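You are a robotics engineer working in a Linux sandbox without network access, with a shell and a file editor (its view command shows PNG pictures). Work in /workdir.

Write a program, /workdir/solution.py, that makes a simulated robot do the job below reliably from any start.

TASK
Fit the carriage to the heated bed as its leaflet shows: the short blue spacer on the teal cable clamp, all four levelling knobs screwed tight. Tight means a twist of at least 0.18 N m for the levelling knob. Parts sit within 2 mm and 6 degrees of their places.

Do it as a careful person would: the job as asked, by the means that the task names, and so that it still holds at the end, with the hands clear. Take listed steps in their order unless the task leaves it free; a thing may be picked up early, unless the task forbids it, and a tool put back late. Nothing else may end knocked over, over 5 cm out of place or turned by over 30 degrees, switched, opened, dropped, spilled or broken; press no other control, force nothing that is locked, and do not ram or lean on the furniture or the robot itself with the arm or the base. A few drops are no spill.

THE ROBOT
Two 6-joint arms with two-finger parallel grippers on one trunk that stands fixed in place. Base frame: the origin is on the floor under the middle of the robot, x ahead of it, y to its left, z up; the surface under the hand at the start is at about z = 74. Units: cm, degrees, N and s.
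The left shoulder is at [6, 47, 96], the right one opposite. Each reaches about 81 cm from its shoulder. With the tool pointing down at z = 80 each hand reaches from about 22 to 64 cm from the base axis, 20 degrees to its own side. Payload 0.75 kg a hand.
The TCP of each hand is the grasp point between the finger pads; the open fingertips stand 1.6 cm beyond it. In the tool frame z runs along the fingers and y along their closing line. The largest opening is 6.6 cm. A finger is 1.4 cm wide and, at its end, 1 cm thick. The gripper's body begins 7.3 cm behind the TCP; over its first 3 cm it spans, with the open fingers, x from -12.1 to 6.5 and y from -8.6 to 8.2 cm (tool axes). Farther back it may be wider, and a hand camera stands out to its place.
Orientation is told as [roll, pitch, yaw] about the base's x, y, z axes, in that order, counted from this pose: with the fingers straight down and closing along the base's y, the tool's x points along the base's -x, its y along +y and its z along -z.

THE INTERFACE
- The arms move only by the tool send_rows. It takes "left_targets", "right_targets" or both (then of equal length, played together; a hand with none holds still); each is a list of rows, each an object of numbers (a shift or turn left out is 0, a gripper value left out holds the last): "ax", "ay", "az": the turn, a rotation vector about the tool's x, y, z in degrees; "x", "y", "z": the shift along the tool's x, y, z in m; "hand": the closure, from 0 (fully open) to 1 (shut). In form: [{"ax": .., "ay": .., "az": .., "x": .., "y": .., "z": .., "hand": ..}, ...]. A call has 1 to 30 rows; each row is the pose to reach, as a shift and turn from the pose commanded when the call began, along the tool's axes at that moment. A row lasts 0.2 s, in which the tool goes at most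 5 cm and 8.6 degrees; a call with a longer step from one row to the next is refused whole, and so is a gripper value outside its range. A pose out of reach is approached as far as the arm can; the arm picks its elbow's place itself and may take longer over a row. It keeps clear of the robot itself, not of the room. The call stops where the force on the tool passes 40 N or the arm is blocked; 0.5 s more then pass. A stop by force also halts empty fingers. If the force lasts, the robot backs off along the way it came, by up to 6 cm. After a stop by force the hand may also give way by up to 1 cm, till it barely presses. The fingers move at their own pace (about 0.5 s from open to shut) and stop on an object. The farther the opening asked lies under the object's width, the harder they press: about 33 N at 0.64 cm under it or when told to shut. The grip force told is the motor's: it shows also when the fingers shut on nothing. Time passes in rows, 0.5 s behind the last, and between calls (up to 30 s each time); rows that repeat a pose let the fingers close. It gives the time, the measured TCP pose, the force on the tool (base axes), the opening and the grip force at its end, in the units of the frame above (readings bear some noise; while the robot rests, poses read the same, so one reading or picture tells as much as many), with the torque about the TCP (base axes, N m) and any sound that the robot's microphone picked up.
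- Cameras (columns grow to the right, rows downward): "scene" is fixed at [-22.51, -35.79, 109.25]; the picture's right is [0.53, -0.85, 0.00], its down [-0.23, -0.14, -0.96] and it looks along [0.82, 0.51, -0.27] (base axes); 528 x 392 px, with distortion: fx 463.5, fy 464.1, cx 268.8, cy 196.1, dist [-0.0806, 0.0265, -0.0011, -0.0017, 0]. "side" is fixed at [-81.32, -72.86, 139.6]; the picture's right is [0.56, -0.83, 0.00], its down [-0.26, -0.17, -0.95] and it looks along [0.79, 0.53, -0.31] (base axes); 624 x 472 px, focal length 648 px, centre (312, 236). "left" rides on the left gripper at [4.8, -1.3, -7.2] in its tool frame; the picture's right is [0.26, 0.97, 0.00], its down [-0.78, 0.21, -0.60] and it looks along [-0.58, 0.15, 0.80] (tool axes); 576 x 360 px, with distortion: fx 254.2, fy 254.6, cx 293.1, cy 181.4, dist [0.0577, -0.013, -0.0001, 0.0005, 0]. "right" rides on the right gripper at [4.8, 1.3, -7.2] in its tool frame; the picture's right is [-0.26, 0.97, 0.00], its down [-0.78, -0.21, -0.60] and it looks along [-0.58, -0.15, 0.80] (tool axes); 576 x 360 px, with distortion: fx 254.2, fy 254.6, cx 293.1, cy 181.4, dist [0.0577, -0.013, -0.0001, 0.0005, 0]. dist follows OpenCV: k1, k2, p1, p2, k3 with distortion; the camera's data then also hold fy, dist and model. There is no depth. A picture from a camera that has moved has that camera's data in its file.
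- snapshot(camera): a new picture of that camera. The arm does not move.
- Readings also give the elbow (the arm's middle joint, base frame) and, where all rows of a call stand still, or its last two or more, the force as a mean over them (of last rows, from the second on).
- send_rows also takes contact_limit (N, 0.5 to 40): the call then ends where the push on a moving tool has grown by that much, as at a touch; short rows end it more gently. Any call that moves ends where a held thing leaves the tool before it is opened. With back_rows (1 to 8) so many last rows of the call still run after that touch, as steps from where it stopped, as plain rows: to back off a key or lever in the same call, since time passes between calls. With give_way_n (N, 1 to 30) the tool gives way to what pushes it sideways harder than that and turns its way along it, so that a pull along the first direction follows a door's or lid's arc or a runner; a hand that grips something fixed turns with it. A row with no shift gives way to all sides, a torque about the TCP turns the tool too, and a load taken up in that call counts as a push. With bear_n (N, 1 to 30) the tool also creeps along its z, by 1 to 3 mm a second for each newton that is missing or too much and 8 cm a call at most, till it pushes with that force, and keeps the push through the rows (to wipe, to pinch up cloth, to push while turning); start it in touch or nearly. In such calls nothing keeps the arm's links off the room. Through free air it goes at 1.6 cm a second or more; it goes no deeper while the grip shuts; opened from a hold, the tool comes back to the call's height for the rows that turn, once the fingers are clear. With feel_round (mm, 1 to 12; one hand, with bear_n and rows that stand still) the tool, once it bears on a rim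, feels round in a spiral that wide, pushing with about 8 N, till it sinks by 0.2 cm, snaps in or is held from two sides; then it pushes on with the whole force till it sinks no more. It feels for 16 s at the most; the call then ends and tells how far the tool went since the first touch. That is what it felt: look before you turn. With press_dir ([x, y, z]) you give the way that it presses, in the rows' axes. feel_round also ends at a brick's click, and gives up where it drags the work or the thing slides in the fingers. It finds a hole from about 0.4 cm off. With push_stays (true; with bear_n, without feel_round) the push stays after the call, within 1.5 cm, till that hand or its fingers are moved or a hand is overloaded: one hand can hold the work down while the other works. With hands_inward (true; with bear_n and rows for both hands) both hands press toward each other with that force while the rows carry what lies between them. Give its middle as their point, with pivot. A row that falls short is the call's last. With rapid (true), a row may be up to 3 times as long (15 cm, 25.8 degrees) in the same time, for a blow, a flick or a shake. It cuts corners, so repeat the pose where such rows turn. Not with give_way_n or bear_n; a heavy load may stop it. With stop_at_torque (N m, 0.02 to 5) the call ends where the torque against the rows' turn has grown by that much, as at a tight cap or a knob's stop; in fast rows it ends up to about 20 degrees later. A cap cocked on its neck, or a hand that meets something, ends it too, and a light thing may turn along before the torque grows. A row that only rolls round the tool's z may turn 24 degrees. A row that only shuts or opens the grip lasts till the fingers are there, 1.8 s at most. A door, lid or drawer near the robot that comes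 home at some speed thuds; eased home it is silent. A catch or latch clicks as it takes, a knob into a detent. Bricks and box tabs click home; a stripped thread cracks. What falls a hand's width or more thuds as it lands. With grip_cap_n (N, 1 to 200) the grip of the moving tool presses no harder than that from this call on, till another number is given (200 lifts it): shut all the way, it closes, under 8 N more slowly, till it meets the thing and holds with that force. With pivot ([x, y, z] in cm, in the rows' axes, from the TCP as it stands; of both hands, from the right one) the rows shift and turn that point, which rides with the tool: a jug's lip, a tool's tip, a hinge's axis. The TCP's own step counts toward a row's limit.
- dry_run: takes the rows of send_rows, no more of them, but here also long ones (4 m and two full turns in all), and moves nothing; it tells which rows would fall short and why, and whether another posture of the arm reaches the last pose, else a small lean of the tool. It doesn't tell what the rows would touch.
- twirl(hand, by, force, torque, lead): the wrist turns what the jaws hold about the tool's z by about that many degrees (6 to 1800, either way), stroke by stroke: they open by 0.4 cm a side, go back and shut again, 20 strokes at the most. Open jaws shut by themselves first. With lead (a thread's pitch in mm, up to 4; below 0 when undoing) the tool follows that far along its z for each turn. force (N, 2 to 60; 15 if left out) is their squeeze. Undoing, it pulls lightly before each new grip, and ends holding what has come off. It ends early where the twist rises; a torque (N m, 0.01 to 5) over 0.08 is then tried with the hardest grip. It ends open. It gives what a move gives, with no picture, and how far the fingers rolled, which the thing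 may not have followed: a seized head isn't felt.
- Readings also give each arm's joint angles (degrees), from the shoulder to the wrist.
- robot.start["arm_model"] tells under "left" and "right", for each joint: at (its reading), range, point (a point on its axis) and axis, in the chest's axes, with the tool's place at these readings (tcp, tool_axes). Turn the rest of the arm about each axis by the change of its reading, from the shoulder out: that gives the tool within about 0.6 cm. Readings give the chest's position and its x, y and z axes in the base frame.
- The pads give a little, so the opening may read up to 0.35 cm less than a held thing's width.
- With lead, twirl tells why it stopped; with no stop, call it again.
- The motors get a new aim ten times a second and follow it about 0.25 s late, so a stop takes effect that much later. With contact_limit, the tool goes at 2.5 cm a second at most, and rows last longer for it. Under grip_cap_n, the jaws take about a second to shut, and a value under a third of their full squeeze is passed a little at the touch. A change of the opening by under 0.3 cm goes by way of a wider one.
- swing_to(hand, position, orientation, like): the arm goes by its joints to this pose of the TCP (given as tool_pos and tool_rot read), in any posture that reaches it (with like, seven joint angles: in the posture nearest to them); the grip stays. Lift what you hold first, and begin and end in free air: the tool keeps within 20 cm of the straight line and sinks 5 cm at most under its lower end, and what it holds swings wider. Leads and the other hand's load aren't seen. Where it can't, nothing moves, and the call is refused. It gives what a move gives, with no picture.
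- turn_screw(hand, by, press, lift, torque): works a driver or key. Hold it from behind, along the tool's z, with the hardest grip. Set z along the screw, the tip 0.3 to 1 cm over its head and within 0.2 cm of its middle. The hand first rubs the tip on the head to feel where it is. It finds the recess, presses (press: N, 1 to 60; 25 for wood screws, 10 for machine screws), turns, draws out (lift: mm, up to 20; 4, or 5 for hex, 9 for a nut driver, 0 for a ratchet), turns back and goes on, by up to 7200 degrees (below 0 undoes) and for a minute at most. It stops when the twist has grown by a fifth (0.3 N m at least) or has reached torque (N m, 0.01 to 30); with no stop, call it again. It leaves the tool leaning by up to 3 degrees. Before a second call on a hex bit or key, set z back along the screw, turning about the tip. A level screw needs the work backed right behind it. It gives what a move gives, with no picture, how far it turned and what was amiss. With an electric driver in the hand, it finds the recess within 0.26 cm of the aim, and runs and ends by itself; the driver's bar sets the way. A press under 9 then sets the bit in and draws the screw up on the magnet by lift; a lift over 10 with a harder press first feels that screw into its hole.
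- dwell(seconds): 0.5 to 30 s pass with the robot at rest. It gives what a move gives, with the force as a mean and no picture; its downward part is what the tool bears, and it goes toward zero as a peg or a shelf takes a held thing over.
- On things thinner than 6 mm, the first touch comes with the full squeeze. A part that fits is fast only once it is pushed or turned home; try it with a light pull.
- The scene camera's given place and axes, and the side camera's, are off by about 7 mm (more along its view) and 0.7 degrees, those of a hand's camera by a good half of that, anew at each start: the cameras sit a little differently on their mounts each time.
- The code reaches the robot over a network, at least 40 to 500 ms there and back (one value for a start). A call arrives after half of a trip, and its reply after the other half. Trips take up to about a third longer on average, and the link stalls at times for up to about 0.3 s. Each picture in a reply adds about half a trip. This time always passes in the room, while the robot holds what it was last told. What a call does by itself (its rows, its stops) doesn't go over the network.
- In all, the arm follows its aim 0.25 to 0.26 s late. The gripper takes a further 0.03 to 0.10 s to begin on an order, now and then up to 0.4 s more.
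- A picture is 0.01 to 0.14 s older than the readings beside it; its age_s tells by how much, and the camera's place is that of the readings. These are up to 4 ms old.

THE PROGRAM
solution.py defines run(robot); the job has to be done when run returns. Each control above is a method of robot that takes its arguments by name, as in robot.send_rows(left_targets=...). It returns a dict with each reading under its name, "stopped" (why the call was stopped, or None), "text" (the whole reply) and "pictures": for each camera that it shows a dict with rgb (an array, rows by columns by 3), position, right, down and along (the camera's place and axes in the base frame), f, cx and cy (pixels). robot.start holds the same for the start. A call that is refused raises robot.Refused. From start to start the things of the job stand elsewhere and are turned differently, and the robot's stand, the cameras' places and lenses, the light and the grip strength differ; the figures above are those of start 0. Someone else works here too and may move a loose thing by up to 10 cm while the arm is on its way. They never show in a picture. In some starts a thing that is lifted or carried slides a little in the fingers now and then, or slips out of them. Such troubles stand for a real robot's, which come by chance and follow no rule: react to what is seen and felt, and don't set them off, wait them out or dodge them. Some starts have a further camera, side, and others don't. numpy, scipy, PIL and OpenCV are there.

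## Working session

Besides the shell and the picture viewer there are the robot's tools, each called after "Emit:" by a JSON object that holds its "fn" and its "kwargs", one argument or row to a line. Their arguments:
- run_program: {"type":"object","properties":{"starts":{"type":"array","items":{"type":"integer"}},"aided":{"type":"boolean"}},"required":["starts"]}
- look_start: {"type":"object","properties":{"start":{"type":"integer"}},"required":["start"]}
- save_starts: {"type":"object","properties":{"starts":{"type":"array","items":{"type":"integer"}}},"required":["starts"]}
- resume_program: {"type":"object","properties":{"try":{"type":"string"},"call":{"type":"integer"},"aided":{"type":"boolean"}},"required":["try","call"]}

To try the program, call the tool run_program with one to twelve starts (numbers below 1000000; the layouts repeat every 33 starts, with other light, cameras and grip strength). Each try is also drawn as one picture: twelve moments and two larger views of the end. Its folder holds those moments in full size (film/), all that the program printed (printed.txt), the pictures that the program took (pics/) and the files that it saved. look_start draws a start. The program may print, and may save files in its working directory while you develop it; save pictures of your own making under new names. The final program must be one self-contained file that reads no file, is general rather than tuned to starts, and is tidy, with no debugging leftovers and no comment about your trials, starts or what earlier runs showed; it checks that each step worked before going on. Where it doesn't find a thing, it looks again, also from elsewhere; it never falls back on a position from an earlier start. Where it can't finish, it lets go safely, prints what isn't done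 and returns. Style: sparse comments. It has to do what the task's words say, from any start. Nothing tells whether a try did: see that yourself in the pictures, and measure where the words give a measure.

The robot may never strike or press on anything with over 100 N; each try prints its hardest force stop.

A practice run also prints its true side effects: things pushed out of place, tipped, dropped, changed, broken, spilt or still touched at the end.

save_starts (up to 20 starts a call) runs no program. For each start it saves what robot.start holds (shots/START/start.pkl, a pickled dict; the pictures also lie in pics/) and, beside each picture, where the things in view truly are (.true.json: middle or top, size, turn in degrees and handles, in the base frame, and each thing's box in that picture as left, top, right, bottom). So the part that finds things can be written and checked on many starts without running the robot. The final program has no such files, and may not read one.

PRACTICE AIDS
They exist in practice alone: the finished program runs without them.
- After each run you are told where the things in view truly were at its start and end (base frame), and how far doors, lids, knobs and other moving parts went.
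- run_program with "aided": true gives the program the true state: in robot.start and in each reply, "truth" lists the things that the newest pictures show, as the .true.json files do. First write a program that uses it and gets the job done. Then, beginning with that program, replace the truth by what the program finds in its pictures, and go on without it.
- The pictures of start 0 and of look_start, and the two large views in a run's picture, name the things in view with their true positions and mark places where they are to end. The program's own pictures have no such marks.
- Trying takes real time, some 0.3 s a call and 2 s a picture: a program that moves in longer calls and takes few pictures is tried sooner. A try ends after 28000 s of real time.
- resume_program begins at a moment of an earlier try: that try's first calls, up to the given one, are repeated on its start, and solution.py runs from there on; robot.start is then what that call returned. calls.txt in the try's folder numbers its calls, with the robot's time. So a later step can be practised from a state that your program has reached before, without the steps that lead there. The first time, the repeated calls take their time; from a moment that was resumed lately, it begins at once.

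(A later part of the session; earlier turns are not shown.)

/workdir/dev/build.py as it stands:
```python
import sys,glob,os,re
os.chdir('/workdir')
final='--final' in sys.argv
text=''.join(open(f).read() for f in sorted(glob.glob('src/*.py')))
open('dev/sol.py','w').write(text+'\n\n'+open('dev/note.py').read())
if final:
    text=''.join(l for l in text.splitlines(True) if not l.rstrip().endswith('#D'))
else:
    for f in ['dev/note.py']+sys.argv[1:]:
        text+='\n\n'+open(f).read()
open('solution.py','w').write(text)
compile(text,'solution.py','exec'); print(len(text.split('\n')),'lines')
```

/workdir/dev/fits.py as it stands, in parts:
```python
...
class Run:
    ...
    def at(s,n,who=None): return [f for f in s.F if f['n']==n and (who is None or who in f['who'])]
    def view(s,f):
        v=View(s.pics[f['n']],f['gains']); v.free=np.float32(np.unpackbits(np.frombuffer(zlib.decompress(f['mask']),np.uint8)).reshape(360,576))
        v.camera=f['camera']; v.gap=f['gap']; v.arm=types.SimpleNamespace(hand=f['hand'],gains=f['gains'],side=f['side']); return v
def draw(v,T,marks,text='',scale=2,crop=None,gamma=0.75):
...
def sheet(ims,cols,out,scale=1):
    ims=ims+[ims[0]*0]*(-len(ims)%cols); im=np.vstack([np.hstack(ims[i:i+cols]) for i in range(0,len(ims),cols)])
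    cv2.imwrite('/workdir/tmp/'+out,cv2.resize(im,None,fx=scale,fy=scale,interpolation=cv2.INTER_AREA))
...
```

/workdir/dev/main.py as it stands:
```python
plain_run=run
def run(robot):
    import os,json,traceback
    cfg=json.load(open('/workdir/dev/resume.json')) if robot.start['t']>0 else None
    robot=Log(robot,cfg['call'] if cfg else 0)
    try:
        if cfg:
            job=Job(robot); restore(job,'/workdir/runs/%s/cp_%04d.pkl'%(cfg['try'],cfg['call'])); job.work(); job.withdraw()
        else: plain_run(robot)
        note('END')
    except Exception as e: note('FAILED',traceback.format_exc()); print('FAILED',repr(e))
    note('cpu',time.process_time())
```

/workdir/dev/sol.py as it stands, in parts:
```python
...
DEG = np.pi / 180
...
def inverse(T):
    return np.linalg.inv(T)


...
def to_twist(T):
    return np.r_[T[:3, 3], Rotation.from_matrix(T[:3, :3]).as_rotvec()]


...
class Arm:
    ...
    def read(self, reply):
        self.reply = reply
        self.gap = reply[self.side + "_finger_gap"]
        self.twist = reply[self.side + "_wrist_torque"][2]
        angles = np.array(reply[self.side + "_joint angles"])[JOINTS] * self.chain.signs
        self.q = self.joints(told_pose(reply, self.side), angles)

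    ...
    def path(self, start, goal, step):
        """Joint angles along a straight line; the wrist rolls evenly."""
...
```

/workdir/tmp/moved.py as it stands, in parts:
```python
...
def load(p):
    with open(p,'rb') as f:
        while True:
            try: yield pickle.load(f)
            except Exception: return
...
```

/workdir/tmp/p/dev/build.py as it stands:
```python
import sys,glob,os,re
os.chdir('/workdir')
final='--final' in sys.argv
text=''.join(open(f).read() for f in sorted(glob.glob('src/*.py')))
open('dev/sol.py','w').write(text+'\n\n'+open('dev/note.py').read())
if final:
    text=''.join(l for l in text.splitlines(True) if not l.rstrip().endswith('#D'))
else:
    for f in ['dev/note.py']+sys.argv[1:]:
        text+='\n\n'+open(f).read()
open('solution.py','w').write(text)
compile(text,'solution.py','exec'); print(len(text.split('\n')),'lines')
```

```bash
cd /workdir && python3 dev/build.py dev/main.py && cat dev/note.py | head -90 && grep -n "#D" src/h_job.py | cut -c1-220
```

```text
2083 lines
import pickle, time, sys
np.set_printoptions(suppress=True,precision=2,linewidth=250)
LOG=None
class Log:
    def __init__(s,robot,n=0):
        global LOG; LOG=s
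        s.r=robot; s.start=robot.start; s.Refused=robot.Refused; s.f=open('log.pkl','wb'); s.notes=open('notes.txt','w'); s.n=n; s.t=0; s.truth=[]; s.put('start',{},robot.start)
    def put(s,n,kw,r):
        s.t=r.get('t',s.t); s.last=r
        if r.get('truth'): s.truth=r['truth']
        pickle.dump((n,kw,r),s.f); s.f.flush()
    def __getattr__(s,n):
        if n=="fits": raise AttributeError(n)
        def f(**kw):
            r=getattr(s.r,n)(**kw); s.n+=1; s.put(n,kw,r); return r
        return f
def fmt(x):
    if isinstance(x,float): return '%.2f'%x
    if isinstance(x,np.ndarray) and x.shape==(4,4): return '<%s z%s y%.0f>'%(x[:3,3].round(2),x[:3,2].round(2),heading(x[:3,0]))
    return str(x)
def note(*a):
    print('%4d %4.0f'%(LOG.n,LOG.t) if LOG else '',*map(fmt,a),flush=True,file=LOG.notes if LOG else sys.stdout)
def truth(name,near):
    ts=[t for t in (LOG.truth if LOG else []) if name in t['name'] and 'kit' not in t['name'] and 'leaflet' not in t['name']]
    if not ts: return ''
    t=min(ts,key=lambda t:norm(np.array(t['centre'])[:2]-near[:2]))
    return 'TRUE %s y%.0f t%.0f'%(t['centre'],t['yaw'],t['tilt'])
def felt(a):
    r=a.reply; s=a.side
    return 'F%s T%s gap%.2f %s'%(r[s+'_contact_force'],r[s+'_wrist_torque'],a.gap,[x for x in r['text'].split('\n') if not x.startswith(('left_','right_','chest','t:')) and 'allow a turn' not in x] and [x[:95] for x in r['text'].split('\n') if x.startswith(('the ','stopped','sound','heard')) or not x.startswith(('left','right','chest','t:'))] or '')
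def checkpoint(job,tag):
    if LOG is None: return
    robots=[a.robot for a in job.rig.arms]
    state=dict(arms=[{k:v for k,v in vars(a).items() if k not in('robot','reply')} for a in job.rig.arms],rig={k:getattr(job.rig,k) for k in('bed','doubt','prior')},
      job={k:v for k,v in vars(job).items() if k not in('rig','loose','fitted','held','working','origin','pending')},
      loose=[(t.kind.name,t.pose,vars(t).get('range')) for t in job.loose],fitted=[(t.kind.name,t.pose) for t in job.fitted],working=job.working and job.working.side)
    for a in state['arms']: a['chain']=vars(a['chain']); a['slack']=vars(a['slack'])
    pickle.dump(state,open('cp_%04d.pkl'%LOG.n,'wb')); note('CHECKPOINT',tag)
def restore(job,path):
    st=pickle.load(open(path,'rb')); kinds={k.name:k for k in(TALL,SHORT,KNOB,CARRIAGE)}
    for a,d in zip(job.rig.arms,st['arms']):
        vars(a.chain).update(d.pop('chain')); vars(a.slack).update(d.pop('slack')); vars(a).update(d)
    vars(job.rig).update(st['rig']); vars(job).update(st['job'])
    job.loose=[Thing(kinds[n],T) for n,T,r in st['loose']]
    for t,(n,T,r) in zip(job.loose,st['loose']): t.range=r
    job.fitted=[Thing(kinds[n],T) for n,T in st['fitted']]
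    for t in job.fitted: t.tight=True
    job.working=st['working'] and getattr(job.rig,st['working'])
    if any(t.kind is CARRIAGE for t in job.fitted): job.rig.model=ASSEMBLED
def spy(Fit):
    plain=Fit.__init__
    def init(s,view,frame,model,guess,doubt,reaches,*more):
        plain(s,view,frame,model,guess,doubt,reaches,*more)
        if LOG is None: return
        if not hasattr(LOG,'fits'): LOG.fits=open('fits.pkl','wb')
        f=sys._getframe(1); who=[]
        while f and len(who)<7: who.append(f.f_code.co_name); f=f.f_back
        import zlib
        pickle.dump(dict(n=LOG.n,who=who,name=getattr(getattr(model,'__self__',None),'name',getattr(model,'__qualname__','')),frame=frame,guess=guess,doubt=doubt,reaches=reaches,pose=s.pose,hits=s.hits,share=s.share,
           marks=[np.float32(m) for m in s.marks],mask=zlib.compress(np.packbits(view.free>0).tobytes()),gains=view.arm.gains,hand=view.arm.hand,camera=view.camera,gap=view.gap,side=view.arm.side),LOG.fits); LOG.fits.flush()
    Fit.__init__=init
spy(Fit)
21:    turned = 0  #D
109:        note("hover", kind.name, fit.pose[:3, 3] - thing.place, fit.hits, fit.share, "lean", lean_of(held), arm.side)  #D
118:            note("at", miss @ goal[:3, :3], felt(arm))  #D
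136:        held = self.held.pose  #D
139:        note("picked", held, self.held.pose, self.held.fit.hits, self.held.fit.share, felt(arm))  #D
148:            note("plan", kind.name, float(_), arm and arm.side, held)  #D
153:            note("destination", float(_), place, screw)  #D
180:        note("   offset", miss.mean(0), norm(miss[:, :2]).max(), miss[:, 2] if len(miss) > 1 else "", "held", self.held.pose[:3, 3], lean_of(self.held.pose), self.held.fit.hits, self.held.fit.share, "bed", self.rig.f
252:                self.turned = arm.q[5] + ROLL_LIMIT  #D
267:        note("confirm", view.on_bed, part.kind.name, miss, between(fit.pose[:3, 2], UP), fit.hits, fit.share, truth(part.kind.name, carry(self.rig.bed, part.place)), truth("heated bed", miss))  #D
342:            start = arm.q[5]  #D
344:                self.turned += start - arm.q[5]; note("stroke", float(self.turned), arm.twist)  #D
347:            self.turned += start - arm.q[5]; note("stroke", float(self.turned), arm.twist, arm.tool[:3, 3] - carry(self.rig.bed, self.pending.place), felt(arm), truth("knob", arm.tool[:3, 3]), truth("heated bed", arm
357:            note("firm", arm.twist, arm.q[5], arm.aimed[5], felt(arm), truth("knob", arm.tool[:3, 3]), truth("heated bed", arm.tool[:3, 3]))  #D
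413:        note("slide", goal[:3, 3] - self.rig.bed[:3, 3], arm.side, grasp)  #D
426:            note("sliding", miss, felt(arm), truth("heated bed", goal[:3, 3]))  #D
439:        note("slid", self.rig.bed[:3, 3] - goal[:3, 3], truth("heated bed", goal[:3, 3]))  #D
471:            checkpoint(self, kind.name)  #D
492:                note("TROUBLE", trouble)  #D
```

Emit:
{"fn": "run_program", "kwargs": {
  "starts": [2022,2028],
  "aided": true
}}

```text
start 2022: the program ran to its end; ended at 1544 s after 708 calls; force stops 0; side effects: none; picture: runs/038_start2022/film.png
truly, at the start (base frame, cm): tall spacer middle [34.7, 11.7, 75.7], turned 169.0 degrees; tall spacer middle [54.4, 5.5, 75.7], turned 27.0 degrees; tall spacer middle [52.2, 18.6, 75.7], turned -179.0 degrees; short spacer middle [26.5, 33.7, 74.6], turned -177.0 degrees; bed carriage middle [40.6, -24.7, 76.8], turned 21.0 degrees; levelling knob middle [55.2, 31.4, 75.5], turned 31.0 degrees; levelling knob middle [46.8, 25.8, 75.5], turned -92.0 degrees; levelling knob middle [36.6, 33.3, 75.5], turned 127.0 degrees; levelling knob middle [67.2, 27.0, 74.8], turned -172.0 degrees; heated bed middle [41.9, 0.5, 76.5], turned -90.0 degrees; heated bed kit board middle [44.0, 0.5, 74.9], turned -90.0 degrees; heated bed leaflet middle [76.8, -3.4, 87.3], turned -84.0 degrees
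truly, at the end (base frame, cm): tall spacer middle [36.0, 7.4, 76.2], turned -18.0 degrees; tall spacer middle [36.1, -7.1, 76.2], turned -42.0 degrees; tall spacer middle [48.1, -6.9, 76.2], turned 159.0 degrees; short spacer middle [48.0, 7.5, 76.5], turned 14.0 degrees; bed carriage middle [42.0, 0.2, 78.2], turned -89.0 degrees; levelling knob middle [36.2, -7.1, 78.2], turned 134.0 degrees; levelling knob middle [36.0, 7.3, 78.2], turned 33.0 degrees; levelling knob middle [48.0, 7.5, 78.2], turned -123.0 degrees; levelling knob middle [48.2, -6.9, 78.2], turned -112.0 degrees; heated bed middle [42.5, 0.2, 76.5], turned -89.0 degrees; heated bed kit board middle [44.2, 0.5, 74.9], turned -90.0 degrees
The carriage is fitted and all four knobs are tight.

start 2028: the program ran to its end; ended at 1603 s after 687 calls; force stops 0; side effects: none; picture: runs/038_start2028/film.png
truly, at the start (base frame, cm): tall spacer middle [29.2, 0.6, 75.7], turned -18.0 degrees; tall spacer middle [32.1, 33.0, 75.7], turned -176.0 degrees; tall spacer middle [28.2, 11.3, 75.7], turned 7.0 degrees; short spacer middle [39.2, 23.9, 75.4], turned -50.0 degrees; bed carriage middle [43.6, -25.3, 76.3], turned 179.0 degrees; levelling knob middle [59.9, 3.5, 75.5], turned -105.0 degrees; levelling knob middle [33.1, 39.2, 75.5], turned 134.0 degrees; levelling knob middle [58.5, 10.3, 75.5], turned 25.0 degrees; levelling knob middle [53.8, 31.6, 75.5], turned -155.0 degrees; heated bed middle [41.9, 5.5, 76.5], turned -90.0 degrees; heated bed kit board middle [44.0, 5.5, 74.9], turned -90.0 degrees
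truly, at the end (base frame, cm): tall spacer middle [36.1, 12.6, 76.2], turned 88.0 degrees; tall spacer middle [47.9, -2.0, 76.2], turned -163.0 degrees; tall spacer middle [35.9, -1.8, 76.2], turned -56.0 degrees; short spacer middle [48.1, 12.4, 76.5], turned 98.0 degrees; bed carriage middle [41.9, 5.3, 78.2], turned 89.0 degrees; levelling knob middle [47.8, -2.0, 78.2], turned 72.0 degrees; levelling knob middle [36.1, 12.6, 78.2], turned -77.0 degrees; levelling knob middle [35.8, -1.8, 78.2], turned -45.0 degrees; levelling knob middle [48.1, 12.4, 78.2], turned -50.0 degrees; heated bed middle [42.4, 5.3, 76.5], turned -91.0 degrees; heated bed kit board middle [44.1, 5.4, 74.9], turned -90.0 degrees
The carriage is fitted and all four knobs are tight.
```

```bash
cd /workdir && cp tmp/final_034.py solution.py
```

```text
(no output)
```

```bash
cd /workdir && sed -n 176,184p src/h_job.py | cut -c1-420; sed -n 240,260p src/h_job.py | cut -c1-200; grep -n -A12 "destination" runs/038_start2022/notes.txt | sed -n '/levelling/,$p' | head -0; awk '/CHECKPOINT levelling/{c++} c==1' runs/038_start2022/notes.txt | cut -c1-260 | head -24
```

```text
    def offset(self, arm, place):
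        """How far the held thing is from a place: sideways, at the worst of its holes, and upward."""
        holes = SCREWS if self.held.kind is CARRIAGE else -self.held.kind.height / 2 * UP[None]
        miss = carry(inverse(self.rig.bed) @ arm.tool @ self.held.pose, holes) - carry(place, holes)
        note("   offset", miss.mean(0), norm(miss[:, :2]).max(), miss[:, 2] if len(miss) > 1 else "", "held", self.held.pose[:3, 3], lean_of(self.held.pose), self.held.fit.hits, self.held.fit.share, "bed", self.rig.fit.hits, self.rig.fit.share, "F", np.array(arm.reply[arm.side + "_contact_force"]), truth(self.held.kind.name, arm.tool[:3, 3]), truth("heated bed", arm.tool[:3, 3]))  #D
        return norm(miss[:, :2]).max(), miss[:, 2]

    def bring(self, arm, place):
        for last in (False, True):
            arm.seek()
            if self.lies(arm, place, 0.55, -depth):
                return
            arm.lift(2)
        raise Trouble(f"the {self.held.kind.name} didn't go on")

    def start_thread(self, arm, place):
        """Presses the held knob on its screw's tip and gives it a first turn."""
        self.bring(arm, place)
        for _ in range(4):
            arm.sink(self.align(arm, place, 0.1) + 0.55)
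            if self.lies(arm, place, 0.22, 0.25):
                self.turned = arm.q[5] + ROLL_LIMIT  #D
                origin, self.origin = self.origin, None  # a threaded knob is not to be put back
                arm.roll(arm.aimed[5] + ROLL_LIMIT)
                if self.lies(arm, place, 0.35, 0.25):
                    return
                arm.ease()
                arm.roll(arm.aimed[5] - ROLL_LIMIT)
                self.origin = origin
            arm.lift(2)
 184  373 CHECKPOINT levelling knob
 192  397 inspect levelling knob <[46.95 25.72 75.55] z[-0.    0.01  1.  ] y16> [0.98 0.98 0.98 0.98 0.98] TRUE [46.8, 25.8, 75.5] y-92 t0
 192  397 plan levelling knob 1.75 left <[0.   0.   1.22] z[ 0.  0. -1.] y60>
 195  405 hover levelling knob [0.02 0.02 0.05] 104 1.00 lean -0.00 left
 196  409 at [-0.08 -0.08  0.06] F[-1.7, 0.7, 3.5] T[0.15, 0.16, -0.06] gap5.57 
 199  413 picked <[0.08 0.   1.16] z[ 0.  0. -1.] y180> <[0.08 0.   1.07] z[-0.  0. -1.] y180> 71 0.92 F[-0.7, -0.3, -4.8] T[-0.06, -0.25, -0.05] gap3.82 
 199  413 destination 1.75 <[-6.   7.2  3.6] z[0. 0. 1.] y70> 3
 203  424    wider 70 26 112 -> 72 6 108 [ 0.01  0.72 -0.01  0.01 -0.26 -0.32]
 205  428    offset [-0.04  0.08  0.43] 0.09  held [0.1  0.   1.03] 0.73 70 0.91 bed 70 0.70 F [-1.1  1.8  2.9] TRUE [35.6, 8.4, 79.2] y97 t2 TRUE [42.0, 0.3, 76.5] y-91 t0
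 207  431    offset [ 0.09 -0.13  0.1 ] 0.16  held [0.1  0.   1.02] 1.35 69 0.91 bed 64 0.70 F [-1.4  1.3 12.3] TRUE [35.8, 8.2, 78.9] y97 t3 TRUE [42.0, 0.3, 76.5] y-91 t0
 209  435    offset [ 0.48 -0.18  0.09] 0.51  held [0.08 0.   1.05] 0.75 67 0.88 bed 79 0.75 F [-1.4  2.9  5.8] TRUE [36.1, 8.1, 78.9] y171 t2 TRUE [42.0, 0.3, 76.5] y-91 t0
 214  446    wider 67 8 100 -> 68 6 95 [-0.01  0.74 -0.03  0.21 -0.14 -0.54]
 214  446    offset [ 0.06 -0.1   0.48] 0.12  held [0.1  0.   1.06] 1.21 68 0.88 bed 67 0.67 F [ 1.3 -1.2  3.4] TRUE [35.7, 8.2, 79.3] y91 t2 TRUE [42.0, 0.3, 76.5] y-91 t0
 216  450    offset [ 0.07 -0.1   0.57] 0.12  held [ 0.1  -0.    1.06] 1.23 70 0.91 bed 72 0.70 F [ 1.9 -1.4  4.2] TRUE [35.7, 8.2, 79.3] y91 t2 TRUE [42.0, 0.3, 76.5] y-91 t0
 218  452    offset [ 0.18 -0.24  0.02] 0.30  held [0.07 0.01 1.  ] 6.88 71 0.92 bed 63 0.67 F [ 1.9  0.  10.1] TRUE [35.8, 8.1, 78.8] y89 t7 TRUE [42.0, 0.3, 76.5] y-91 t0
 221  458    offset [-0.06 -0.03  0.53] 0.07  held [0.08 0.01 0.99] 7.86 77 1.00 bed 68 0.73 F [ 1.3 -2.8  2.9] TRUE [35.6, 8.2, 79.3] y88 t1 TRUE [42.0, 0.3, 76.5] y-91 t0
 223  461    offset [ 0.02 -0.15  0.09] 0.15  held [0.09 0.01 0.98] 7.86 77 0.99 bed 65 0.71 F [-2.3  3.1 15.9] TRUE [35.7, 8.1, 78.9] y88 t1 TRUE [42.0, 0.2, 76.5] y-91 t0
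 225  464    wider 54 15 93 -> 70 16 92 [ 0.02 -0.67  0.02  0.01 -0.1   0.7 ]
 225  464    offset [ 0.49 -0.04  0.15] 0.49  held [0.09 0.01 0.98] 6.89 65 0.83 bed 70 0.76 F [ 2.5 -5.3  6.8] TRUE [35.9, 7.5, 78.9] y154 t9 TRUE [42.0, 0.3, 76.5] y-91 t0
 230  475    offset [-0.01  0.07  0.43] 0.07  held [0.09 0.01 0.97] 7.03 76 0.97 bed 70 0.81 F [ 1.7 -1.6  3.2] TRUE [35.6, 7.6, 79.2] y88 t1 TRUE [42.0, 0.3, 76.5] y-91 t0
 232  478    wider 55 16 78 -> 54 17 78 [-0.1   0.07 -0.03  0.03 -0.12 -0.22]
 232  478    offset [ 0.03 -0.05 -0.09] 0.06  held [0.13 0.01 0.97] 7.61 76 0.97 bed 55 0.71 F [-1.4  3.1 12.3] TRUE [35.6, 7.6, 78.7] y88 t0 TRUE [41.9, 0.3, 76.5] y-90 t0
 234  482    wider 65 20 92 -> 71 9 93 [ 0.06  0.07 -0.01  0.1  -0.08  1.11]
 234  482    offset [ 0.22  0.06 -0.11] 0.23  held [-0.18  0.03  0.82] 2.07 73 0.94 bed 71 0.76 F [-0.2  0.7  5.2] TRUE [35.6, 7.6, 78.6] y151 t0 TRUE [41.9, 0.3, 76.5] y-91 t0
```

```bash
cd /workdir && grep -n "wider" src/*.py | cut -c1-260; ls -d runs/03[2358]_* | wc -l; cat > tmp/wide.py <<'EOF'
import glob,re,pickle,numpy as np,sys
tot=0
for d in sorted(glob.glob('runs/03[2358]_*')):
    beds={}; n=0
    f=open(d+'/log.pkl','rb')
    try:
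        while True:
            name,kw,r=pickle.load(f)
            for t in r.get('truth') or []:
                if t['name']=='heated bed': beds[n]=np.r_[t['centre'][:2],t['yaw']]
            n+=1
    except EOFError: pass
    cp=''
    for l in open(d+'/notes.txt'):
        if 'CHECKPOINT' in l: cp=l.split('CHECKPOINT')[1].strip()
        m=re.match(r'\s*(\d+)\s+\d+\s+wider (\d+) (\d+) (\d+) -> (\d+) (\d+) (\d+) \[(.*)\]',l)
        if m:
            k,h,s,c,H,S,C=map(int,m.groups()[:7]); tw=np.array(m.group(8).split(),float); tot+=1
            acc=H-S>max(35,1.15*(h-s))
            if acc and np.hypot(*tw[:2])>0.4:
                ks=[j for j in beds if j<k]; mv=(beds[k]-beds[ks[-1]]).round(1) if k in beds and ks else '?'
                print(d[5:],k,cp,(h,s,c),(H,S,C),tw[[0,1,5]],'true move',mv)
print(tot)
EOF
python3 tmp/wide.py
```

```text
src/e_rig.py:108:        expected, wider = (slope @ d @ slope.T + spread(0.025, 0.1) for d in (doubt, jolted))
src/e_rig.py:111:            other = fit_bed(view, self.model, now, wider)
src/e_rig.py:112:            note("   wider", fit.hits, fit.strays, fit.count, "->", other.hits, other.strays, other.count, other.twist * np.repeat([1, 1 / DEG], 3))  #D
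src/e_rig.py:114:                fit, doubt, expected = other, jolted, wider
27
032_start231 184 levelling knob (42, 18, 100) (56, 16, 138) [0.19 0.87 1.45] true move ?
032_start232 332 levelling knob (144, 62, 304) (221, 26, 294) [ 0.05 -0.66  0.33] true move ?
033_start242 26  (9, 0, 77) (53, 0, 166) [ -6.03  -4.96 -43.55] true move ?
033_start244 684 levelling knob (244, 80, 335) (271, 56, 335) [0.48 0.08 0.49] true move ?
033_start251 294 levelling knob (221, 67, 353) (299, 26, 348) [-0.06 -0.65  0.2 ] true move ?
038_start2022 203 levelling knob (70, 26, 112) (72, 6, 108) [ 0.01  0.72 -0.32] true move [0. 0. 0.]
038_start2022 225 levelling knob (54, 15, 93) (70, 16, 92) [ 0.02 -0.67  0.7 ] true move [0. 0. 0.]
757
```

```bash
cd /workdir && ls dev tmp/*.py | tr '\n' ' '; echo; for f in dev/showfit.py dev/fits.py dev/refit.py; do [ -f $f ] && echo "== $f" && cat $f; done; grep -n -B2 -A6 "184 " runs/032_start231/notes.txt | cut -c1-200 | head -24
```

```text
tmp/a.py tmp/at.py tmp/b.py tmp/ba.py tmp/bed.py tmp/bluecheck.py tmp/c.py tmp/c2.py tmp/creep.py tmp/e.py tmp/e1.py tmp/e2.py tmp/e3.py tmp/final_031.py tmp/final_034.py tmp/fing.py tmp/fing2.py tmp/hz.py tmp/j.py tmp/k1.py tmp/k2.py tmp/k3.py tmp/k4.py tmp/lay.py tmp/lay2.py tmp/loc.py tmp/loc2.py tmp/lying.py tmp/mask.py tmp/mont.py tmp/mount.py tmp/mount2.py tmp/moved.py tmp/offline.py tmp/ortho.py tmp/plan.py tmp/plan2.py tmp/plan3.py tmp/regc.py tmp/regr.py tmp/rows.py tmp/shots.py tmp/slip.py tmp/sol_022.py tmp/st.py tmp/t.py tmp/t1.py tmp/t2.py tmp/t3.py tmp/t4.py tmp/t5.py tmp/t6.py tmp/trav.py tmp/unused.py tmp/wide.py tmp/yaw.py tmp/z.py  dev: ana.py build.py common.py drops.py ed.py exp1.py exp10.py exp2.py exp3.py exp4.py exp5.py exp6.py exp7.py exp8.py exp9.py exp_seek.py fits.py lib0.py log.py main.py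 mont.py n.sh note.py reg.py replay.py rerun.py resume.json s.sh sol.py sum.py 
== dev/fits.py
import sys,zlib,types; sys.path.insert(0,'/workdir/dev')
from sol import *
from ana import load
class Run:
    def __init__(s,name):
        s.name=name; L=load('/workdir/runs/'+name); s.F=[]
        f=open('/workdir/runs/%s/fits.pkl'%name,'rb')
        while 1:
            try: s.F.append(pickle.load(f))
            except EOFError: break
        first=int(open('/workdir/runs/%s/notes.txt'%name).read().split()[0]) if L[0][2]['t']>0 else 0
        s.pics={i+first:r['pictures'][kw['camera']] for i,(n,kw,r) in enumerate(L) if n=='snapshot'}
        s.truth={i+first:r.get('truth') for i,(n,kw,r) in enumerate(L) if n=='snapshot'}
    def at(s,n,who=None): return [f for f in s.F if f['n']==n and (who is None or who in f['who'])]
    def view(s,f):
        v=View(s.pics[f['n']],f['gains']); v.free=np.float32(np.unpackbits(np.frombuffer(zlib.decompress(f['mask']),np.uint8)).reshape(360,576))
        v.camera=f['camera']; v.gap=f['gap']; v.arm=types.SimpleNamespace(hand=f['hand'],gains=f['gains'],side=f['side']); return v
def draw(v,T,marks,text='',scale=2,crop=None,gamma=0.75):
    im=np.uint8(255*(np.clip(v.rgb,0,255)/255)**gamma)[:,:,::-1]; im=cv2.resize(im,None,fx=scale,fy=scale,interpolation=cv2.INTER_CUBIC).copy()
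    m=cv2.resize(np.uint8(v.free),None,fx=scale,fy=scale,interpolation=0); cv2.drawContours(im,cv2.findContours(m,cv2.RETR_LIST,1)[0],-1,(0,255,255),1)
    pts,found,normal,good=marks
    if len(pts):
      uv=v.project(carry(T,pts)); e=np.abs(((found-uv)*normal).sum(1))
      for u,g,x in zip(uv,good,e): cv2.circle(im,tuple(np.int32((u+.5)*scale)),2,(0,255,0) if g and x<1 else (255,0,255) if g else (255,80,0),-1)
    if crop:
        x,y=np.int32(v.project(T[:3,3])*scale); r=crop*scale; im=cv2.copyMakeBorder(im,r,r,r,r,0)[y:y+2*r,x:x+2*r].copy()
    cv2.putText(im,text,(5,24),0,.8,(255,255,255),2); return im
def sheet(ims,cols,out,scale=1):
    ims=ims+[ims[0]*0]*(-len(ims)%cols); im=np.vstack([np.hstack(ims[i:i+cols]) for i in range(0,len(ims),cols)])
    cv2.imwrite('/workdir/tmp/'+out,cv2.resize(im,None,fx=scale,fy=scale,interpolation=cv2.INTER_AREA))
if __name__=='__main__':
    who=sys.argv[1]; ims=[]
    for a in sys.argv[2:]:
        name,ns=a.split(':'); R=Run(name)
        for n in map(int,ns.split(',')):
            fs=R.at(n,who); f=fs[0] if who=='refine' else max(fs,key=lambda f:f['share'])
            ims.append(draw(R.view(f),f['frame']@f['pose'],f['marks'],'%s %d %d %.2f'%(name[4:],n,f['hits'],f['share']),*((2,None) if who=='refine' else (4,60))))
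    sheet(ims,*((2,'fits.png',.7) if who=='refine' else (3,'fits.png',1)))
86- 176  363 confirm True carriage [0.02 0.01 0.06] 0.41 203 0.98  
87- 176  363 CHECKPOINT levelling knob
88: 184  386    wider 42 18 100 -> 56 16 138 [ 0.19  0.87 -0.33  0.15  0.35  1.45]
89: 184  386 inspect levelling knob <[36.33 34.98 75.65] z[-0.  0.  1.] y8> [0.99 0.99 0.99 0.99 0.99] 
90: 184  386 plan levelling knob 1.47 left <[ 0.   -0.    1.22] z[ 0.  0. -1.] y60>
91- 187  394 hover levelling knob [0.05 0.   0.06] 102 0.98 lean -0.00 left
92- 188  399 at [ 0.02  0.04 -0.02] F[0.4, -0.5, 3.3] T[0.09, 0.19, 0.05] gap5.60 
93- 191  402 picked <[-0.02  0.    1.24] z[ 0.  0. -1.] y180> <[-0.05  0.01  1.32] z[ 0.01  0.   -1.  ] y180> 63 0.80 F[-1.3, -0.5, -6.5] T[-0.05, -0.27, -0.05] gap3.78 
94- 191  402 destination 1.46 <[-6.   7.2  3.6] z[0. 0. 1.] y80> 3
95- 197  418    offset [ 0.02 -0.03  0.44] 0.03  held [0.02 0.01 1.22] 0.57 72 0.91 bed 110 0.83 F [ 1.9 -1.5  3.7]  
96- 199  421    offset [ 0.  -0.1 -0.1] 0.10  held [0.02 0.01 1.22] 0.25 74 0.94 bed 103 0.87 F [-0.1 -0.4 13.9]  
--
141- 302  655    offset [-0.    0.04  0.37] 0.04  held [0.09 0.01 1.1 ] 0.26 71 0.90 bed 84 0.83 F [ 2.5 -2.6  3.7]  
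142- 304  658    offset [-0.01 -0.04 -0.13] 0.04  held [0.07 0.02 1.08] 0.06 73 0.94 bed 94 0.94 F [-2.5  1.1 10.1]  
143: 306  662    offset [ 0.05 -0.02 -0.15] 0.05  held [0.07 0.01 0.99] -0.54 65 0.87 bed 184 0.87 F [-7.7  5.9  7.7]  
144- 312  673 hover levelling knob [-0.01  0.01  0.04] 97 0.93 lean -0.00 left
145- 313  677 at [ 0.02  0.04 -0.02] F[2.3, -3.0, 4.2] T[0.1, 0.23, 0.04] gap5.61 
146- 316  687 stroke 559.91 0.02 [ 0.02 -0.03  1.84] F[-2.2, 2.5, 6.9] T[0.15, 0.15, 0.02] gap3.77   
147- 322  698 hover levelling knob [ 0.05 -0.05  0.3 ] 98 0.94 lean -0.00 left
148- 323  703 at [-0.04 -0.03  0.04] F[0.8, 0.1, 3.9] T[0.21, 0.2, -0.02] gap5.55 
149- 326  713 stroke 882.27 0.07 [ 0.04 -0.06  1.74] F[1.7, 0.2, 10.0] T[0.13, 0.05, 0.07] gap3.80   
```

```bash
cd /workdir && cat > tmp/v1.py <<'EOF'
import sys; sys.path.insert(0,'dev')
from fits import *
R=Run('038_start2022')
fs=R.at(203,'refine')
for f in fs: print(f['hits'],round(f['share'],2),int(f['marks'][3].sum())-f['hits'],to_twist(inverse(f['guess'])@f['pose'])*np.repeat([1,1/DEG],3), np.sqrt(np.diag(f['doubt']))*np.repeat([1,1/DEG],3))
best=max(fs[1:],key=lambda f:2*f['hits']-f['marks'][3].sum())
ims=[draw(R.view(f),f['frame']@f['pose'],f['marks'],'%d %.2f'%(f['hits'],f['share']),2,None,1)[:420,:900] for f in (fs[0],best)]
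sheet(ims,1,'fits.png',1)
EOF
python3 tmp/v1.py
```

```text
70 0.62 26 [-0.03 -0.03  0.02  0.18 -0.13 -0.32] [0.13 0.13 0.14 0.22 0.23 0.23]
81 0.71 16 [-0.04 -0.02  0.01  0.2  -0.23 -0.66] [0.73 0.73 0.23 0.31 0.3  3.02]
81 0.71 16 [-0.04 -0.02  0.01  0.2  -0.23 -0.66] [0.73 0.73 0.23 0.31 0.3  3.02]
81 0.71 16 [-0.04 -0.02  0.01  0.2  -0.23 -0.66] [0.73 0.73 0.23 0.31 0.3  3.02]
81 0.71 16 [-0.04 -0.02  0.01  0.2  -0.23 -0.66] [0.73 0.73 0.23 0.31 0.3  3.02]
70 0.65 8 [ 0.01  0.72 -0.01  0.01 -0.26 -0.32] [0.73 0.73 0.23 0.31 0.3  3.02]
81 0.71 16 [-0.04 -0.02  0.01  0.2  -0.23 -0.66] [0.73 0.73 0.23 0.31 0.3  3.02]
72 0.67 6 [ 0.01  0.72 -0.01  0.01 -0.26 -0.32] [0.73 0.73 0.23 0.31 0.3  3.02]
81 0.71 16 [-0.04 -0.02  0.01  0.2  -0.23 -0.66] [0.73 0.73 0.23 0.31 0.3  3.02]
71 0.66 7 [ 0.01  0.72 -0.01  0.01 -0.26 -0.32] [0.73 0.73 0.23 0.31 0.3  3.02]
```

View /workdir/tmp/fits.png

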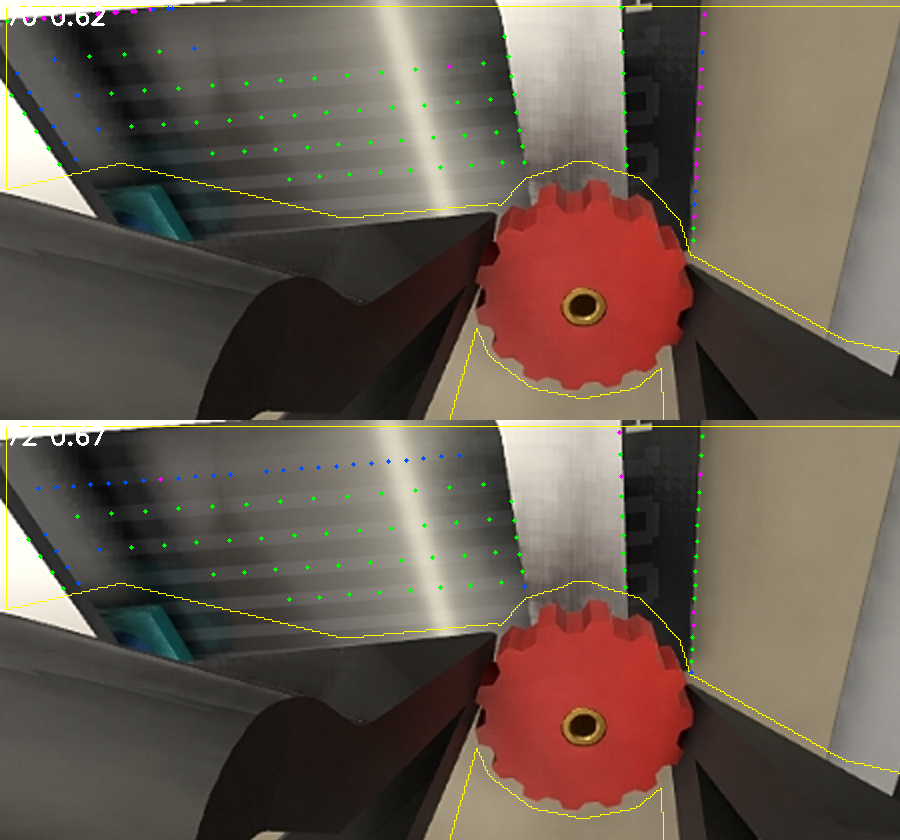

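```bash
cd /workdir && ls runs/*/fits.pkl | cut -d/ -f2 | tr '\n' ' '; ls runs/032_start223 | tr '\n' ' '; df -h . | tail -1; for d in runs/03[2358]_*; do ls $d/log.pkl $d/fits.pkl 2>/dev/null | wc -l; done | tr '\n' ' '
```

```text
020_start0 020_start1 020_start10 020_start2 020_start25 020_start7 021_start0 021_start1 021_start10 021_start25 021_start3 021_start7 022_start11 022_start12 022_start14 022_start20 022_start21 022_start27 022_start31 022_start4 022_start5 022_start6 022_start8 022_start9 030_start200 030_start201 030_start202 030_start203 030_start204 030_start205 030_start206 030_start207 030_start208 030_start209 030_start210 030_start211 035_start1055 038_start2022 038_start2028 calls.txt cp_0049.pkl cp_0073.pkl cp_0098.pkl cp_0122.pkl cp_0152.pkl cp_0180.pkl cp_0310.pkl cp_0415.pkl cp_0551.pkl film film.png log.pkl notes.txt pics printed.txt solution.py /dev/vda        252G  9.7G   72G  12% /
1 1 1 1 1 1 1 1 1 1 1 1 1 1 1 1 1 1 1 1 1 1 1 1 2 2 2 
```

```bash
cd /workdir && sed -i "s#names=\[d\[5:\] for d in sorted(glob.glob('runs/03\[2358\]_\*'))\]#names=[d.split('/')[1] for d in sorted(glob.glob('runs/0[23][0258]_*/fits.pkl')) if not d.startswith('runs/020')]#" tmp/alias.py && time python3 tmp/alias.py
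```

```text
multiprocessing.pool.RemoteTraceback: 
"""
Traceback (most recent call last):
  File "/workdir/tmp/alias.py", line 7, in one
    R=Run(name); out=[]; seen=set()
  File "/workdir/dev/fits.py", line 6, in __init__
    s.name=name; L=load('/workdir/runs/'+name); s.F=[]
                   ~~~~^^^^^^^^^^^^^^^^^^^^^^^
  File "/workdir/dev/ana.py", line 11, in load
    with open(run+'/log.pkl','rb') as f:
         ~~~~^^^^^^^^^^^^^^^^^^^^^
FileNotFoundError: [Errno 2] No such file or directory: '/workdir/runs/022_start12/log.pkl'
"""

The above exception was the direct cause of the following exception:

Traceback (most recent call last):
  File "/workdir/tmp/alias.py", line 22, in <module>
    with Pool(min(8,os.cpu_count())) as p: all_=sum(p.map(one,names,1),[])
                                                    ~~~~~^^^^^^^^^^^^^
FileNotFoundError: [Errno 2] No such file or directory: '/workdir/runs/022_start12/log.pkl'

real	1m40.505s
user	3m15.756s
sys	0m1.510s
```

```bash
cd /workdir && python3 - <<'EOF'
s=open('tmp/alias.py').read()
s=s.replace("if not d.startswith('runs/020')]","if not d.startswith('runs/020') and os.path.exists(d.replace('fits.pkl','log.pkl'))]; print(names)")
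open('tmp/alias.py','w').write(s)
EOF
time timeout 560 python3 tmp/alias.py
```

```text
['030_start200', '030_start201', '030_start202', '030_start203', '030_start204', '030_start205', '030_start206', '030_start207', '030_start208', '030_start209', '030_start210', '030_start211', '035_start1055', '038_start2022', '038_start2028']
1295
real	1m44.090s
user	3m21.675s
sys	0m1.786s
```

```bash
cd /workdir && cat > tmp/alias2.py <<'EOF'
import pickle,numpy as np
np.set_printoptions(suppress=True,precision=2,linewidth=200)
A=pickle.load(open('tmp/alias.pkl','rb'))
crit={'merit':lambda r:r[:,0]-r[:,1],'hits':lambda r:r[:,0],'share':lambda r:r[:,0]/np.maximum(r[:,2],15),'h*share':lambda r:r[:,0]**2/np.maximum(r[:,2],15),
      'h-.5(c-h)':lambda r:1.5*r[:,0]-.5*r[:,2]}
for cn,c in crit.items():
    rat=[]
    for name,n,asm,who,t,sd,r in A:
        far=np.hypot(r[:,3],r[:,4])>0.45
        if t[2]<=50 or far.all() or not far.any(): continue
        s=c(r); near=max(s[~far].max(),c(np.array([t]))[0])
        k=np.flatnonzero(far)[s[far].argmax()]
        if near>0: rat.append((s[k]/near,name[4:],n,asm,t,r[k,:5],r[~far][s[~far].argmax(),:3]))
    rat.sort(key=lambda x:-x[0]); v=np.array([x[0] for x in rat])
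    print(cn,len(v),'>1:',(v>1).sum(),'>0.9:',(v>.9).sum(),'>0.8:',(v>.8).sum(),'top',v[:10])
    if cn in('merit','h*share'):
        for x in rat[:8]: print('   ',round(x[0],2),*x[1:])
print('all far:',[(a[0][4:],a[1],a[4]) for a in A if (np.hypot(a[6][:,3],a[6][:,4])>0.45).all() and a[4][2]>50])
EOF
python3 tmp/alias2.py
```

```text
merit 77 >1: 5 >0.9: 12 >0.8: 19 top [1.1  1.06 1.05 1.03 1.02 1.   1.   1.   0.99 0.93]
    1.1 start2022 216 True (72, 5, 103) [78.    0.   99.   -0.05  0.71] [ 74.   3. 104.]
    1.06 start2022 205 True (70, 6, 100) [73.    5.   99.    0.03  0.71] [ 69.   7. 100.]
    1.05 start204 328 True (90, 7, 106) [ 92.     5.   116.     0.11   0.71] [ 89.   8. 106.]
    1.03 start2022 203 True (70, 26, 112) [ 73.     5.   107.     0.01   0.72] [ 82.  16. 114.]
    1.02 start211 342 True (74, 17, 102) [ 58.     0.   105.    -0.72   0.01] [ 72.  20. 102.]
    1.0 start206 427 True (80, 32, 126) [ 54.     6.   124.     0.     1.45] [ 79.  32. 126.]
    1.0 start2022 214 True (67, 8, 100) [69.    5.   95.   -0.02  0.74] [ 70.   6. 101.]
    1.0 start2022 223 True (65, 5, 92) [66.    6.   83.    0.01 -0.73] [65.  5. 92.]
hits 77 >1: 6 >0.9: 10 >0.8: 17 top [1.17 1.05 1.05 1.04 1.02 1.02 0.99 0.99 0.97 0.95]
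share 77 >1: 7 >0.9: 11 >0.8: 22 top [1.19 1.19 1.13 1.11 1.05 1.05 1.05 0.99 0.95 0.95]
h*share 77 >1: 8 >0.9: 10 >0.8: 11 top [1.19 1.17 1.15 1.14 1.11 1.1  1.03 1.   0.98 0.95]
    1.19 start2022 205 True (70, 6, 100) [70.    7.   84.    0.03 -0.74] [ 69.   7. 100.]
    1.17 start2022 216 True (72, 5, 103) [78.    0.   99.   -0.05  0.71] [ 74.   3. 104.]
    1.15 start2022 207 True (64, 4, 91) [62.    7.   74.    0.01 -0.73] [62.  7. 93.]
    1.14 start2022 223 True (65, 5, 92) [66.    6.   83.    0.01 -0.73] [65.  5. 92.]
    1.11 start200 563 True (52, 0, 89) [ 61.    16.   109.    -0.06   1.32] [52.  0. 88.]
    1.1 start2022 209 True (79, 4, 105) [ 83.    18.   105.     0.04  -0.72] [ 71.  12. 105.]
    1.03 start2022 214 True (67, 8, 100) [69.    5.   95.   -0.02  0.74] [ 70.   6. 101.]
    1.0 start2022 218 True (63, 5, 94) [61.    5.   85.    0.03  0.7 ] [64.  4. 94.]
h-.5(c-h) 77 >1: 7 >0.9: 10 >0.8: 12 top [1.15 1.14 1.12 1.11 1.09 1.09 1.03 1.   0.98 0.98]
all far: [('start200', 41, (66, 5, 75)), ('start200', 417, (108, 0, 237)), ('start201', 536, (207, 7, 230)), ('start202', 13, (321, 34, 372)), ('start202', 28, (473, 0, 478)), ('start202', 540, (192, 9, 217)), ('start203', 28, (472, 6, 479)), ('start203', 603, (61, 1, 83)), ('start203', 605, (66, 2, 90)), ('start203', 607, (70, 4, 96)), ('start203', 609, (84, 11, 143)), ('start203', 615, (64, 4, 88)), ('start203', 617, (62, 6, 85)), ('start203', 619, (66, 2, 90)), ('start203', 621, (62, 10, 90)), ('start204', 522, (211, 2, 227)), ('start205', 28, (324, 5, 333)), ('start207', 28, (407, 7, 420)), ('start207', 216, (134, 5, 145)), ('start207', 690, (302, 19, 367)), ('start208', 13, (318, 19, 348)), ('start208', 28, (448, 5, 458)), ('start208', 85, (30, 1, 64)), ('start208', 654, (236, 9, 259)), ('start210', 13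, (263, 3, 311)), ('start210', 28, (357, 3, 363)), ('start211', 327, (39, 9, 143)), ('start2022', 13, (304, 9, 335)), ('start2022', 28, (452, 9, 467)), ('start2022', 221, (68, 4, 93)), ('start2022', 225, (54, 15, 93)), ('start2022', 326, (9, 1, 65)), ('start2028', 28, (484, 2, 490)), ('start2028', 288, (22, 3, 56))]
```

```bash
cd /workdir && awk '$1>=596 && $1<=632' runs/030_start203/notes.txt | cut -c1-210; python3 - <<'EOF'
import pickle,numpy as np
np.set_printoptions(suppress=True,precision=2,linewidth=200)
A=pickle.load(open('/workdir/tmp/alias.pkl','rb'))
for a in A:
    if a[0].endswith('203') and a[1] in(603,609): print(a[1],a[4],a[5][:3]); print(a[6][:,:6])
EOF
echo; awk '$1>=322 && $1<=336' runs/032_start232/notes.txt | cut -c1-170; echo; awk '$1>=280 && $1<=296' runs/033_start251/notes.txt | cut -c1-170
```

```text
 597 1286    wider 87 53 143 -> 60 9 104 [ 0.01 -0.66  0.12  0.03  0.16  0.36]
 597 1286    offset [ 0.05  0.68 -0.3 ] 0.68  held [-0.07  0.    1.22] -0.69 74 0.97 bed 60 0.58 F [0.1 1.1 7.9] TRUE [44.9, -5.5, 78.6] y30 t0 TRUE [39.5, 1.9, 76.5] y-92 t0
 603 1299    offset [ 0.09 -0.05  0.59] 0.10  held [-0.04  0.04  1.15] 0.22 60 0.80 bed 61 0.73 F [2.  3.2 3.5] TRUE [44.9, -6.2, 79.5] y-112 t0 TRUE [39.5, 1.8, 76.5] y-92 t0
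 605 1303    offset [0.02 0.01 0.45] 0.03  held [-0.03  0.03  1.14] 0.35 56 0.75 bed 66 0.73 F [2.5 2.8 2.5] TRUE [44.8, -6.1, 79.3] y-112 t1 TRUE [39.5, 1.8, 76.5] y-92 t0
 607 1306    offset [ 0.12  0.08 -0.06] 0.15  held [-0.05  0.03  1.16] 0.35 59 0.79 bed 70 0.73 F [-3.5 -2.6 11. ] TRUE [44.8, -6.1, 78.9] y-112 t1 TRUE [39.5, 1.8, 76.5] y-92 t0
 609 1309    wider 84 11 143 -> 110 46 159 [-0.06  0.59 -0.07  0.4   0.22  0.59]
 609 1309    offset [-0.1   0.37 -0.05] 0.38  held [-0.06 -0.    1.19] 0.26 74 0.99 bed 84 0.59 F [-9.8 -7.5  7.5] TRUE [44.6, -5.9, 78.9] y29 t1 TRUE [39.5, 1.8, 76.5] y-92 t0
 615 1322    offset [-0.13  0.08  0.35] 0.15  held [-0.26  0.02  1.21] 5.72 60 0.75 bed 64 0.73 F [1.8 1.4 3.9] TRUE [44.6, -6.1, 79.3] y-121 t5 TRUE [39.5, 1.7, 76.5] y-92 t0
 617 1325    offset [ 0.16 -0.05  0.45] 0.17  held [-0.26  0.03  1.21] 5.56 57 0.74 bed 62 0.73 F [1.6 3.3 2.7] TRUE [44.9, -6.3, 79.4] y-120 t6 TRUE [39.5, 1.7, 76.5] y-92 t0
 619 1329    offset [-0.01 -0.1   0.36] 0.10  held [-0.26  0.03  1.21] 5.57 56 0.74 bed 66 0.73 F [-0.7 -1.1  3. ] TRUE [44.8, -6.3, 79.3] y-120 t6 TRUE [39.5, 1.7, 76.5] y-92 t0
 621 1332    wider 62 10 90 -> 78 13 97 [ 0.01  0.63 -0.27 -0.46  0.2  -0.46]
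 621 1332    offset [ 0.1  -0.62  0.21] 0.63  held [-0.27  0.03  1.22] 5.78 56 0.74 bed 78 0.80 F [-1.4 -1.   9. ] TRUE [44.8, -6.2, 78.9] y-120 t5 TRUE [39.5, 1.7, 76.5] y-92 t0
 624 1338    wider 69 11 89 -> 70 10 90 [ 0.01  0.09 -0.05 -0.08 -0.01  0.02]
 624 1338    offset [-0.1  -0.08  0.51] 0.13  held [-0.28  0.03  1.23] 4.97 58 0.74 bed 69 0.78 F [2.3 3.1 2.5] TRUE [44.7, -5.6, 79.2] y-121 t5 TRUE [39.5, 1.7, 76.5] y-92 t0
 626 1342    wider 69 12 89 -> 69 12 89 [ 0.    0.03 -0.   -0.05 -0.01  0.03]
 626 1342    offset [-0.02 -0.07  0.45] 0.07  held [-0.27  0.03  1.22] 5.19 57 0.74 bed 69 0.78 F [2.4 3.1 2.6] TRUE [44.8, -5.6, 79.1] y-121 t5 TRUE [39.5, 1.7, 76.5] y-92 t0
 628 1346    wider 73 12 91 -> 73 12 91 [-0.01 -0.   -0.01 -0.06  0.   -0.14]
 628 1346    offset [ 0.07 -0.15  0.1 ] 0.17  held [-0.21  0.03  1.14] 4.58 58 0.76 bed 73 0.80 F [-2.5 -3.7  8.6] TRUE [44.8, -5.7, 78.7] y-120 t4 TRUE [39.5, 1.7, 76.5] y-92 t0
 630 1349    wider 69 66 138 -> 99 14 193 [-0.05  1.4   0.22  0.09 -0.05  0.61]
 630 1349 sight first 99 14 193
 632 1351    wider 79 57 138 -> 86 51 139 [-0.04 -0.1   0.18  0.42  0.01  0.42]
 632 1351    offset [ 0.09 -0.02 -0.08] 0.09  held [-0.27 -0.    1.14] -1.41 72 0.95 bed 79 0.57 F [-3.8 -2.4  4.1] TRUE [44.8, -5.7, 78.6] y22 t0 TRUE [39.5, 1.7, 76.5] y-92 t0
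603 (61, 1, 83) [0.06 0.07 0.06]
[[72.    6.   84.   -0.06  0.55 -0.01]
 [72.    6.   84.   -0.06  0.55 -0.01]
 [72.    6.   84.   -0.06  0.56 -0.01]
 [72.    6.   84.   -0.06  0.55 -0.01]
 [72.    6.   84.   -0.06  0.56 -0.01]]
609 (84, 11, 143) [0.11 0.12 0.05]
[[115.    42.   159.    -0.06   0.59  -0.06]
 [ 58.    11.   104.    -0.03  -0.82  -0.06]
 [116.    41.   159.    -0.06   0.59  -0.06]
 [115.    42.   159.    -0.06   0.59  -0.06]
 [117.    39.   159.    -0.07   0.59  -0.07]]

 322  682 firm 0.40 147.08 145.31 F[-1.6, 1.8, 13.2] T[0.12, 0.04, 0.4] gap3.78   
 323  682 firm 0.39 141.96 140.31 F[-2.3, 2.2, 13.8] T[0.1, 0.01, 0.39] gap3.78   
 324  683 firm 0.44 137.31 135.31 F[-2.5, 1.5, 13.5] T[0.1, 0.02, 0.44] gap3.78   
 325  684 firm 0.52 132.58 130.30 F[-1.9, 2.3, 11.9] T[0.14, 0.15, 0.52] gap3.78   
 325  684 stroke 2214.82 0.52
 329  688 confirm True levelling knob [-0.02 -0.75  0.06] 1.50 98 0.94  
 332  695    wider 144 62 304 -> 221 26 294 [ 0.05 -0.66 -0.05 -0.15 -0.03  0.33]
 332  695 confirm True levelling knob [-0.04  0.06  0.04] 1.70 99 0.95  
 332  695 CHECKPOINT levelling knob

 282  591 firm 0.26 158.15 156.88 F[-3.7, 6.5, 11.1] T[-0.04, 0.12, 0.26] gap3.67   
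 283  592 firm 0.28 153.13 151.88 F[-3.6, 5.4, 10.1] T[0.05, 0.14, 0.28] gap3.67   
 284  592 firm 0.32 148.32 146.87 F[-3.3, 4.8, 9.6] T[0.04, 0.05, 0.32] gap3.67   
 285  593 firm 0.38 143.54 141.87 F[-1.7, 1.8, 10.1] T[0.18, 0.08, 0.38] gap3.67   
 286  594 firm 0.39 138.65 136.87 F[-4.0, 6.5, 10.6] T[0.15, 0.12, 0.39] gap3.67   
 287  595 firm 0.52 134.16 131.86 F[2.3, -1.7, 15.6] T[0.38, 0.42, 0.52] gap3.67   
 287  595 stroke 2210.44 0.52
 291  598 confirm True levelling knob [-0.02 -0.73  0.08] 1.28 103 0.99  
 294  606    wider 221 67 353 -> 299 26 348 [-0.06 -0.65  0.06  0.14 -0.05  0.2 ]
 294  606 confirm True levelling knob [ 0.05  0.02 -0.07] 0.79 104 1.00  
 294  606 CHECKPOINT levelling knob
```

```bash
cd /workdir && cat > tmp/v2.py <<'EOF'
import sys; sys.path.insert(0,'dev')
from fits import *
ims=[]
for a in sys.argv[1:]:
    name,ns=a.split(':'); R=Run(name)
    for n in map(int,ns.split(',')):
        f=R.at(n,'refine')[0]
        ims.append(draw(R.view(f),f['frame']@f['pose'],f['marks'],'%s %d %d/%d'%(name[9:],n,f['hits'],len(f['marks'][0])),2,None,.8)[:560])
sheet(ims,2,'fits.png',.66)
EOF
python3 tmp/v2.py 030_start203:597,632 030_start206:427 030_start211:342
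```

```text
(no output)
```

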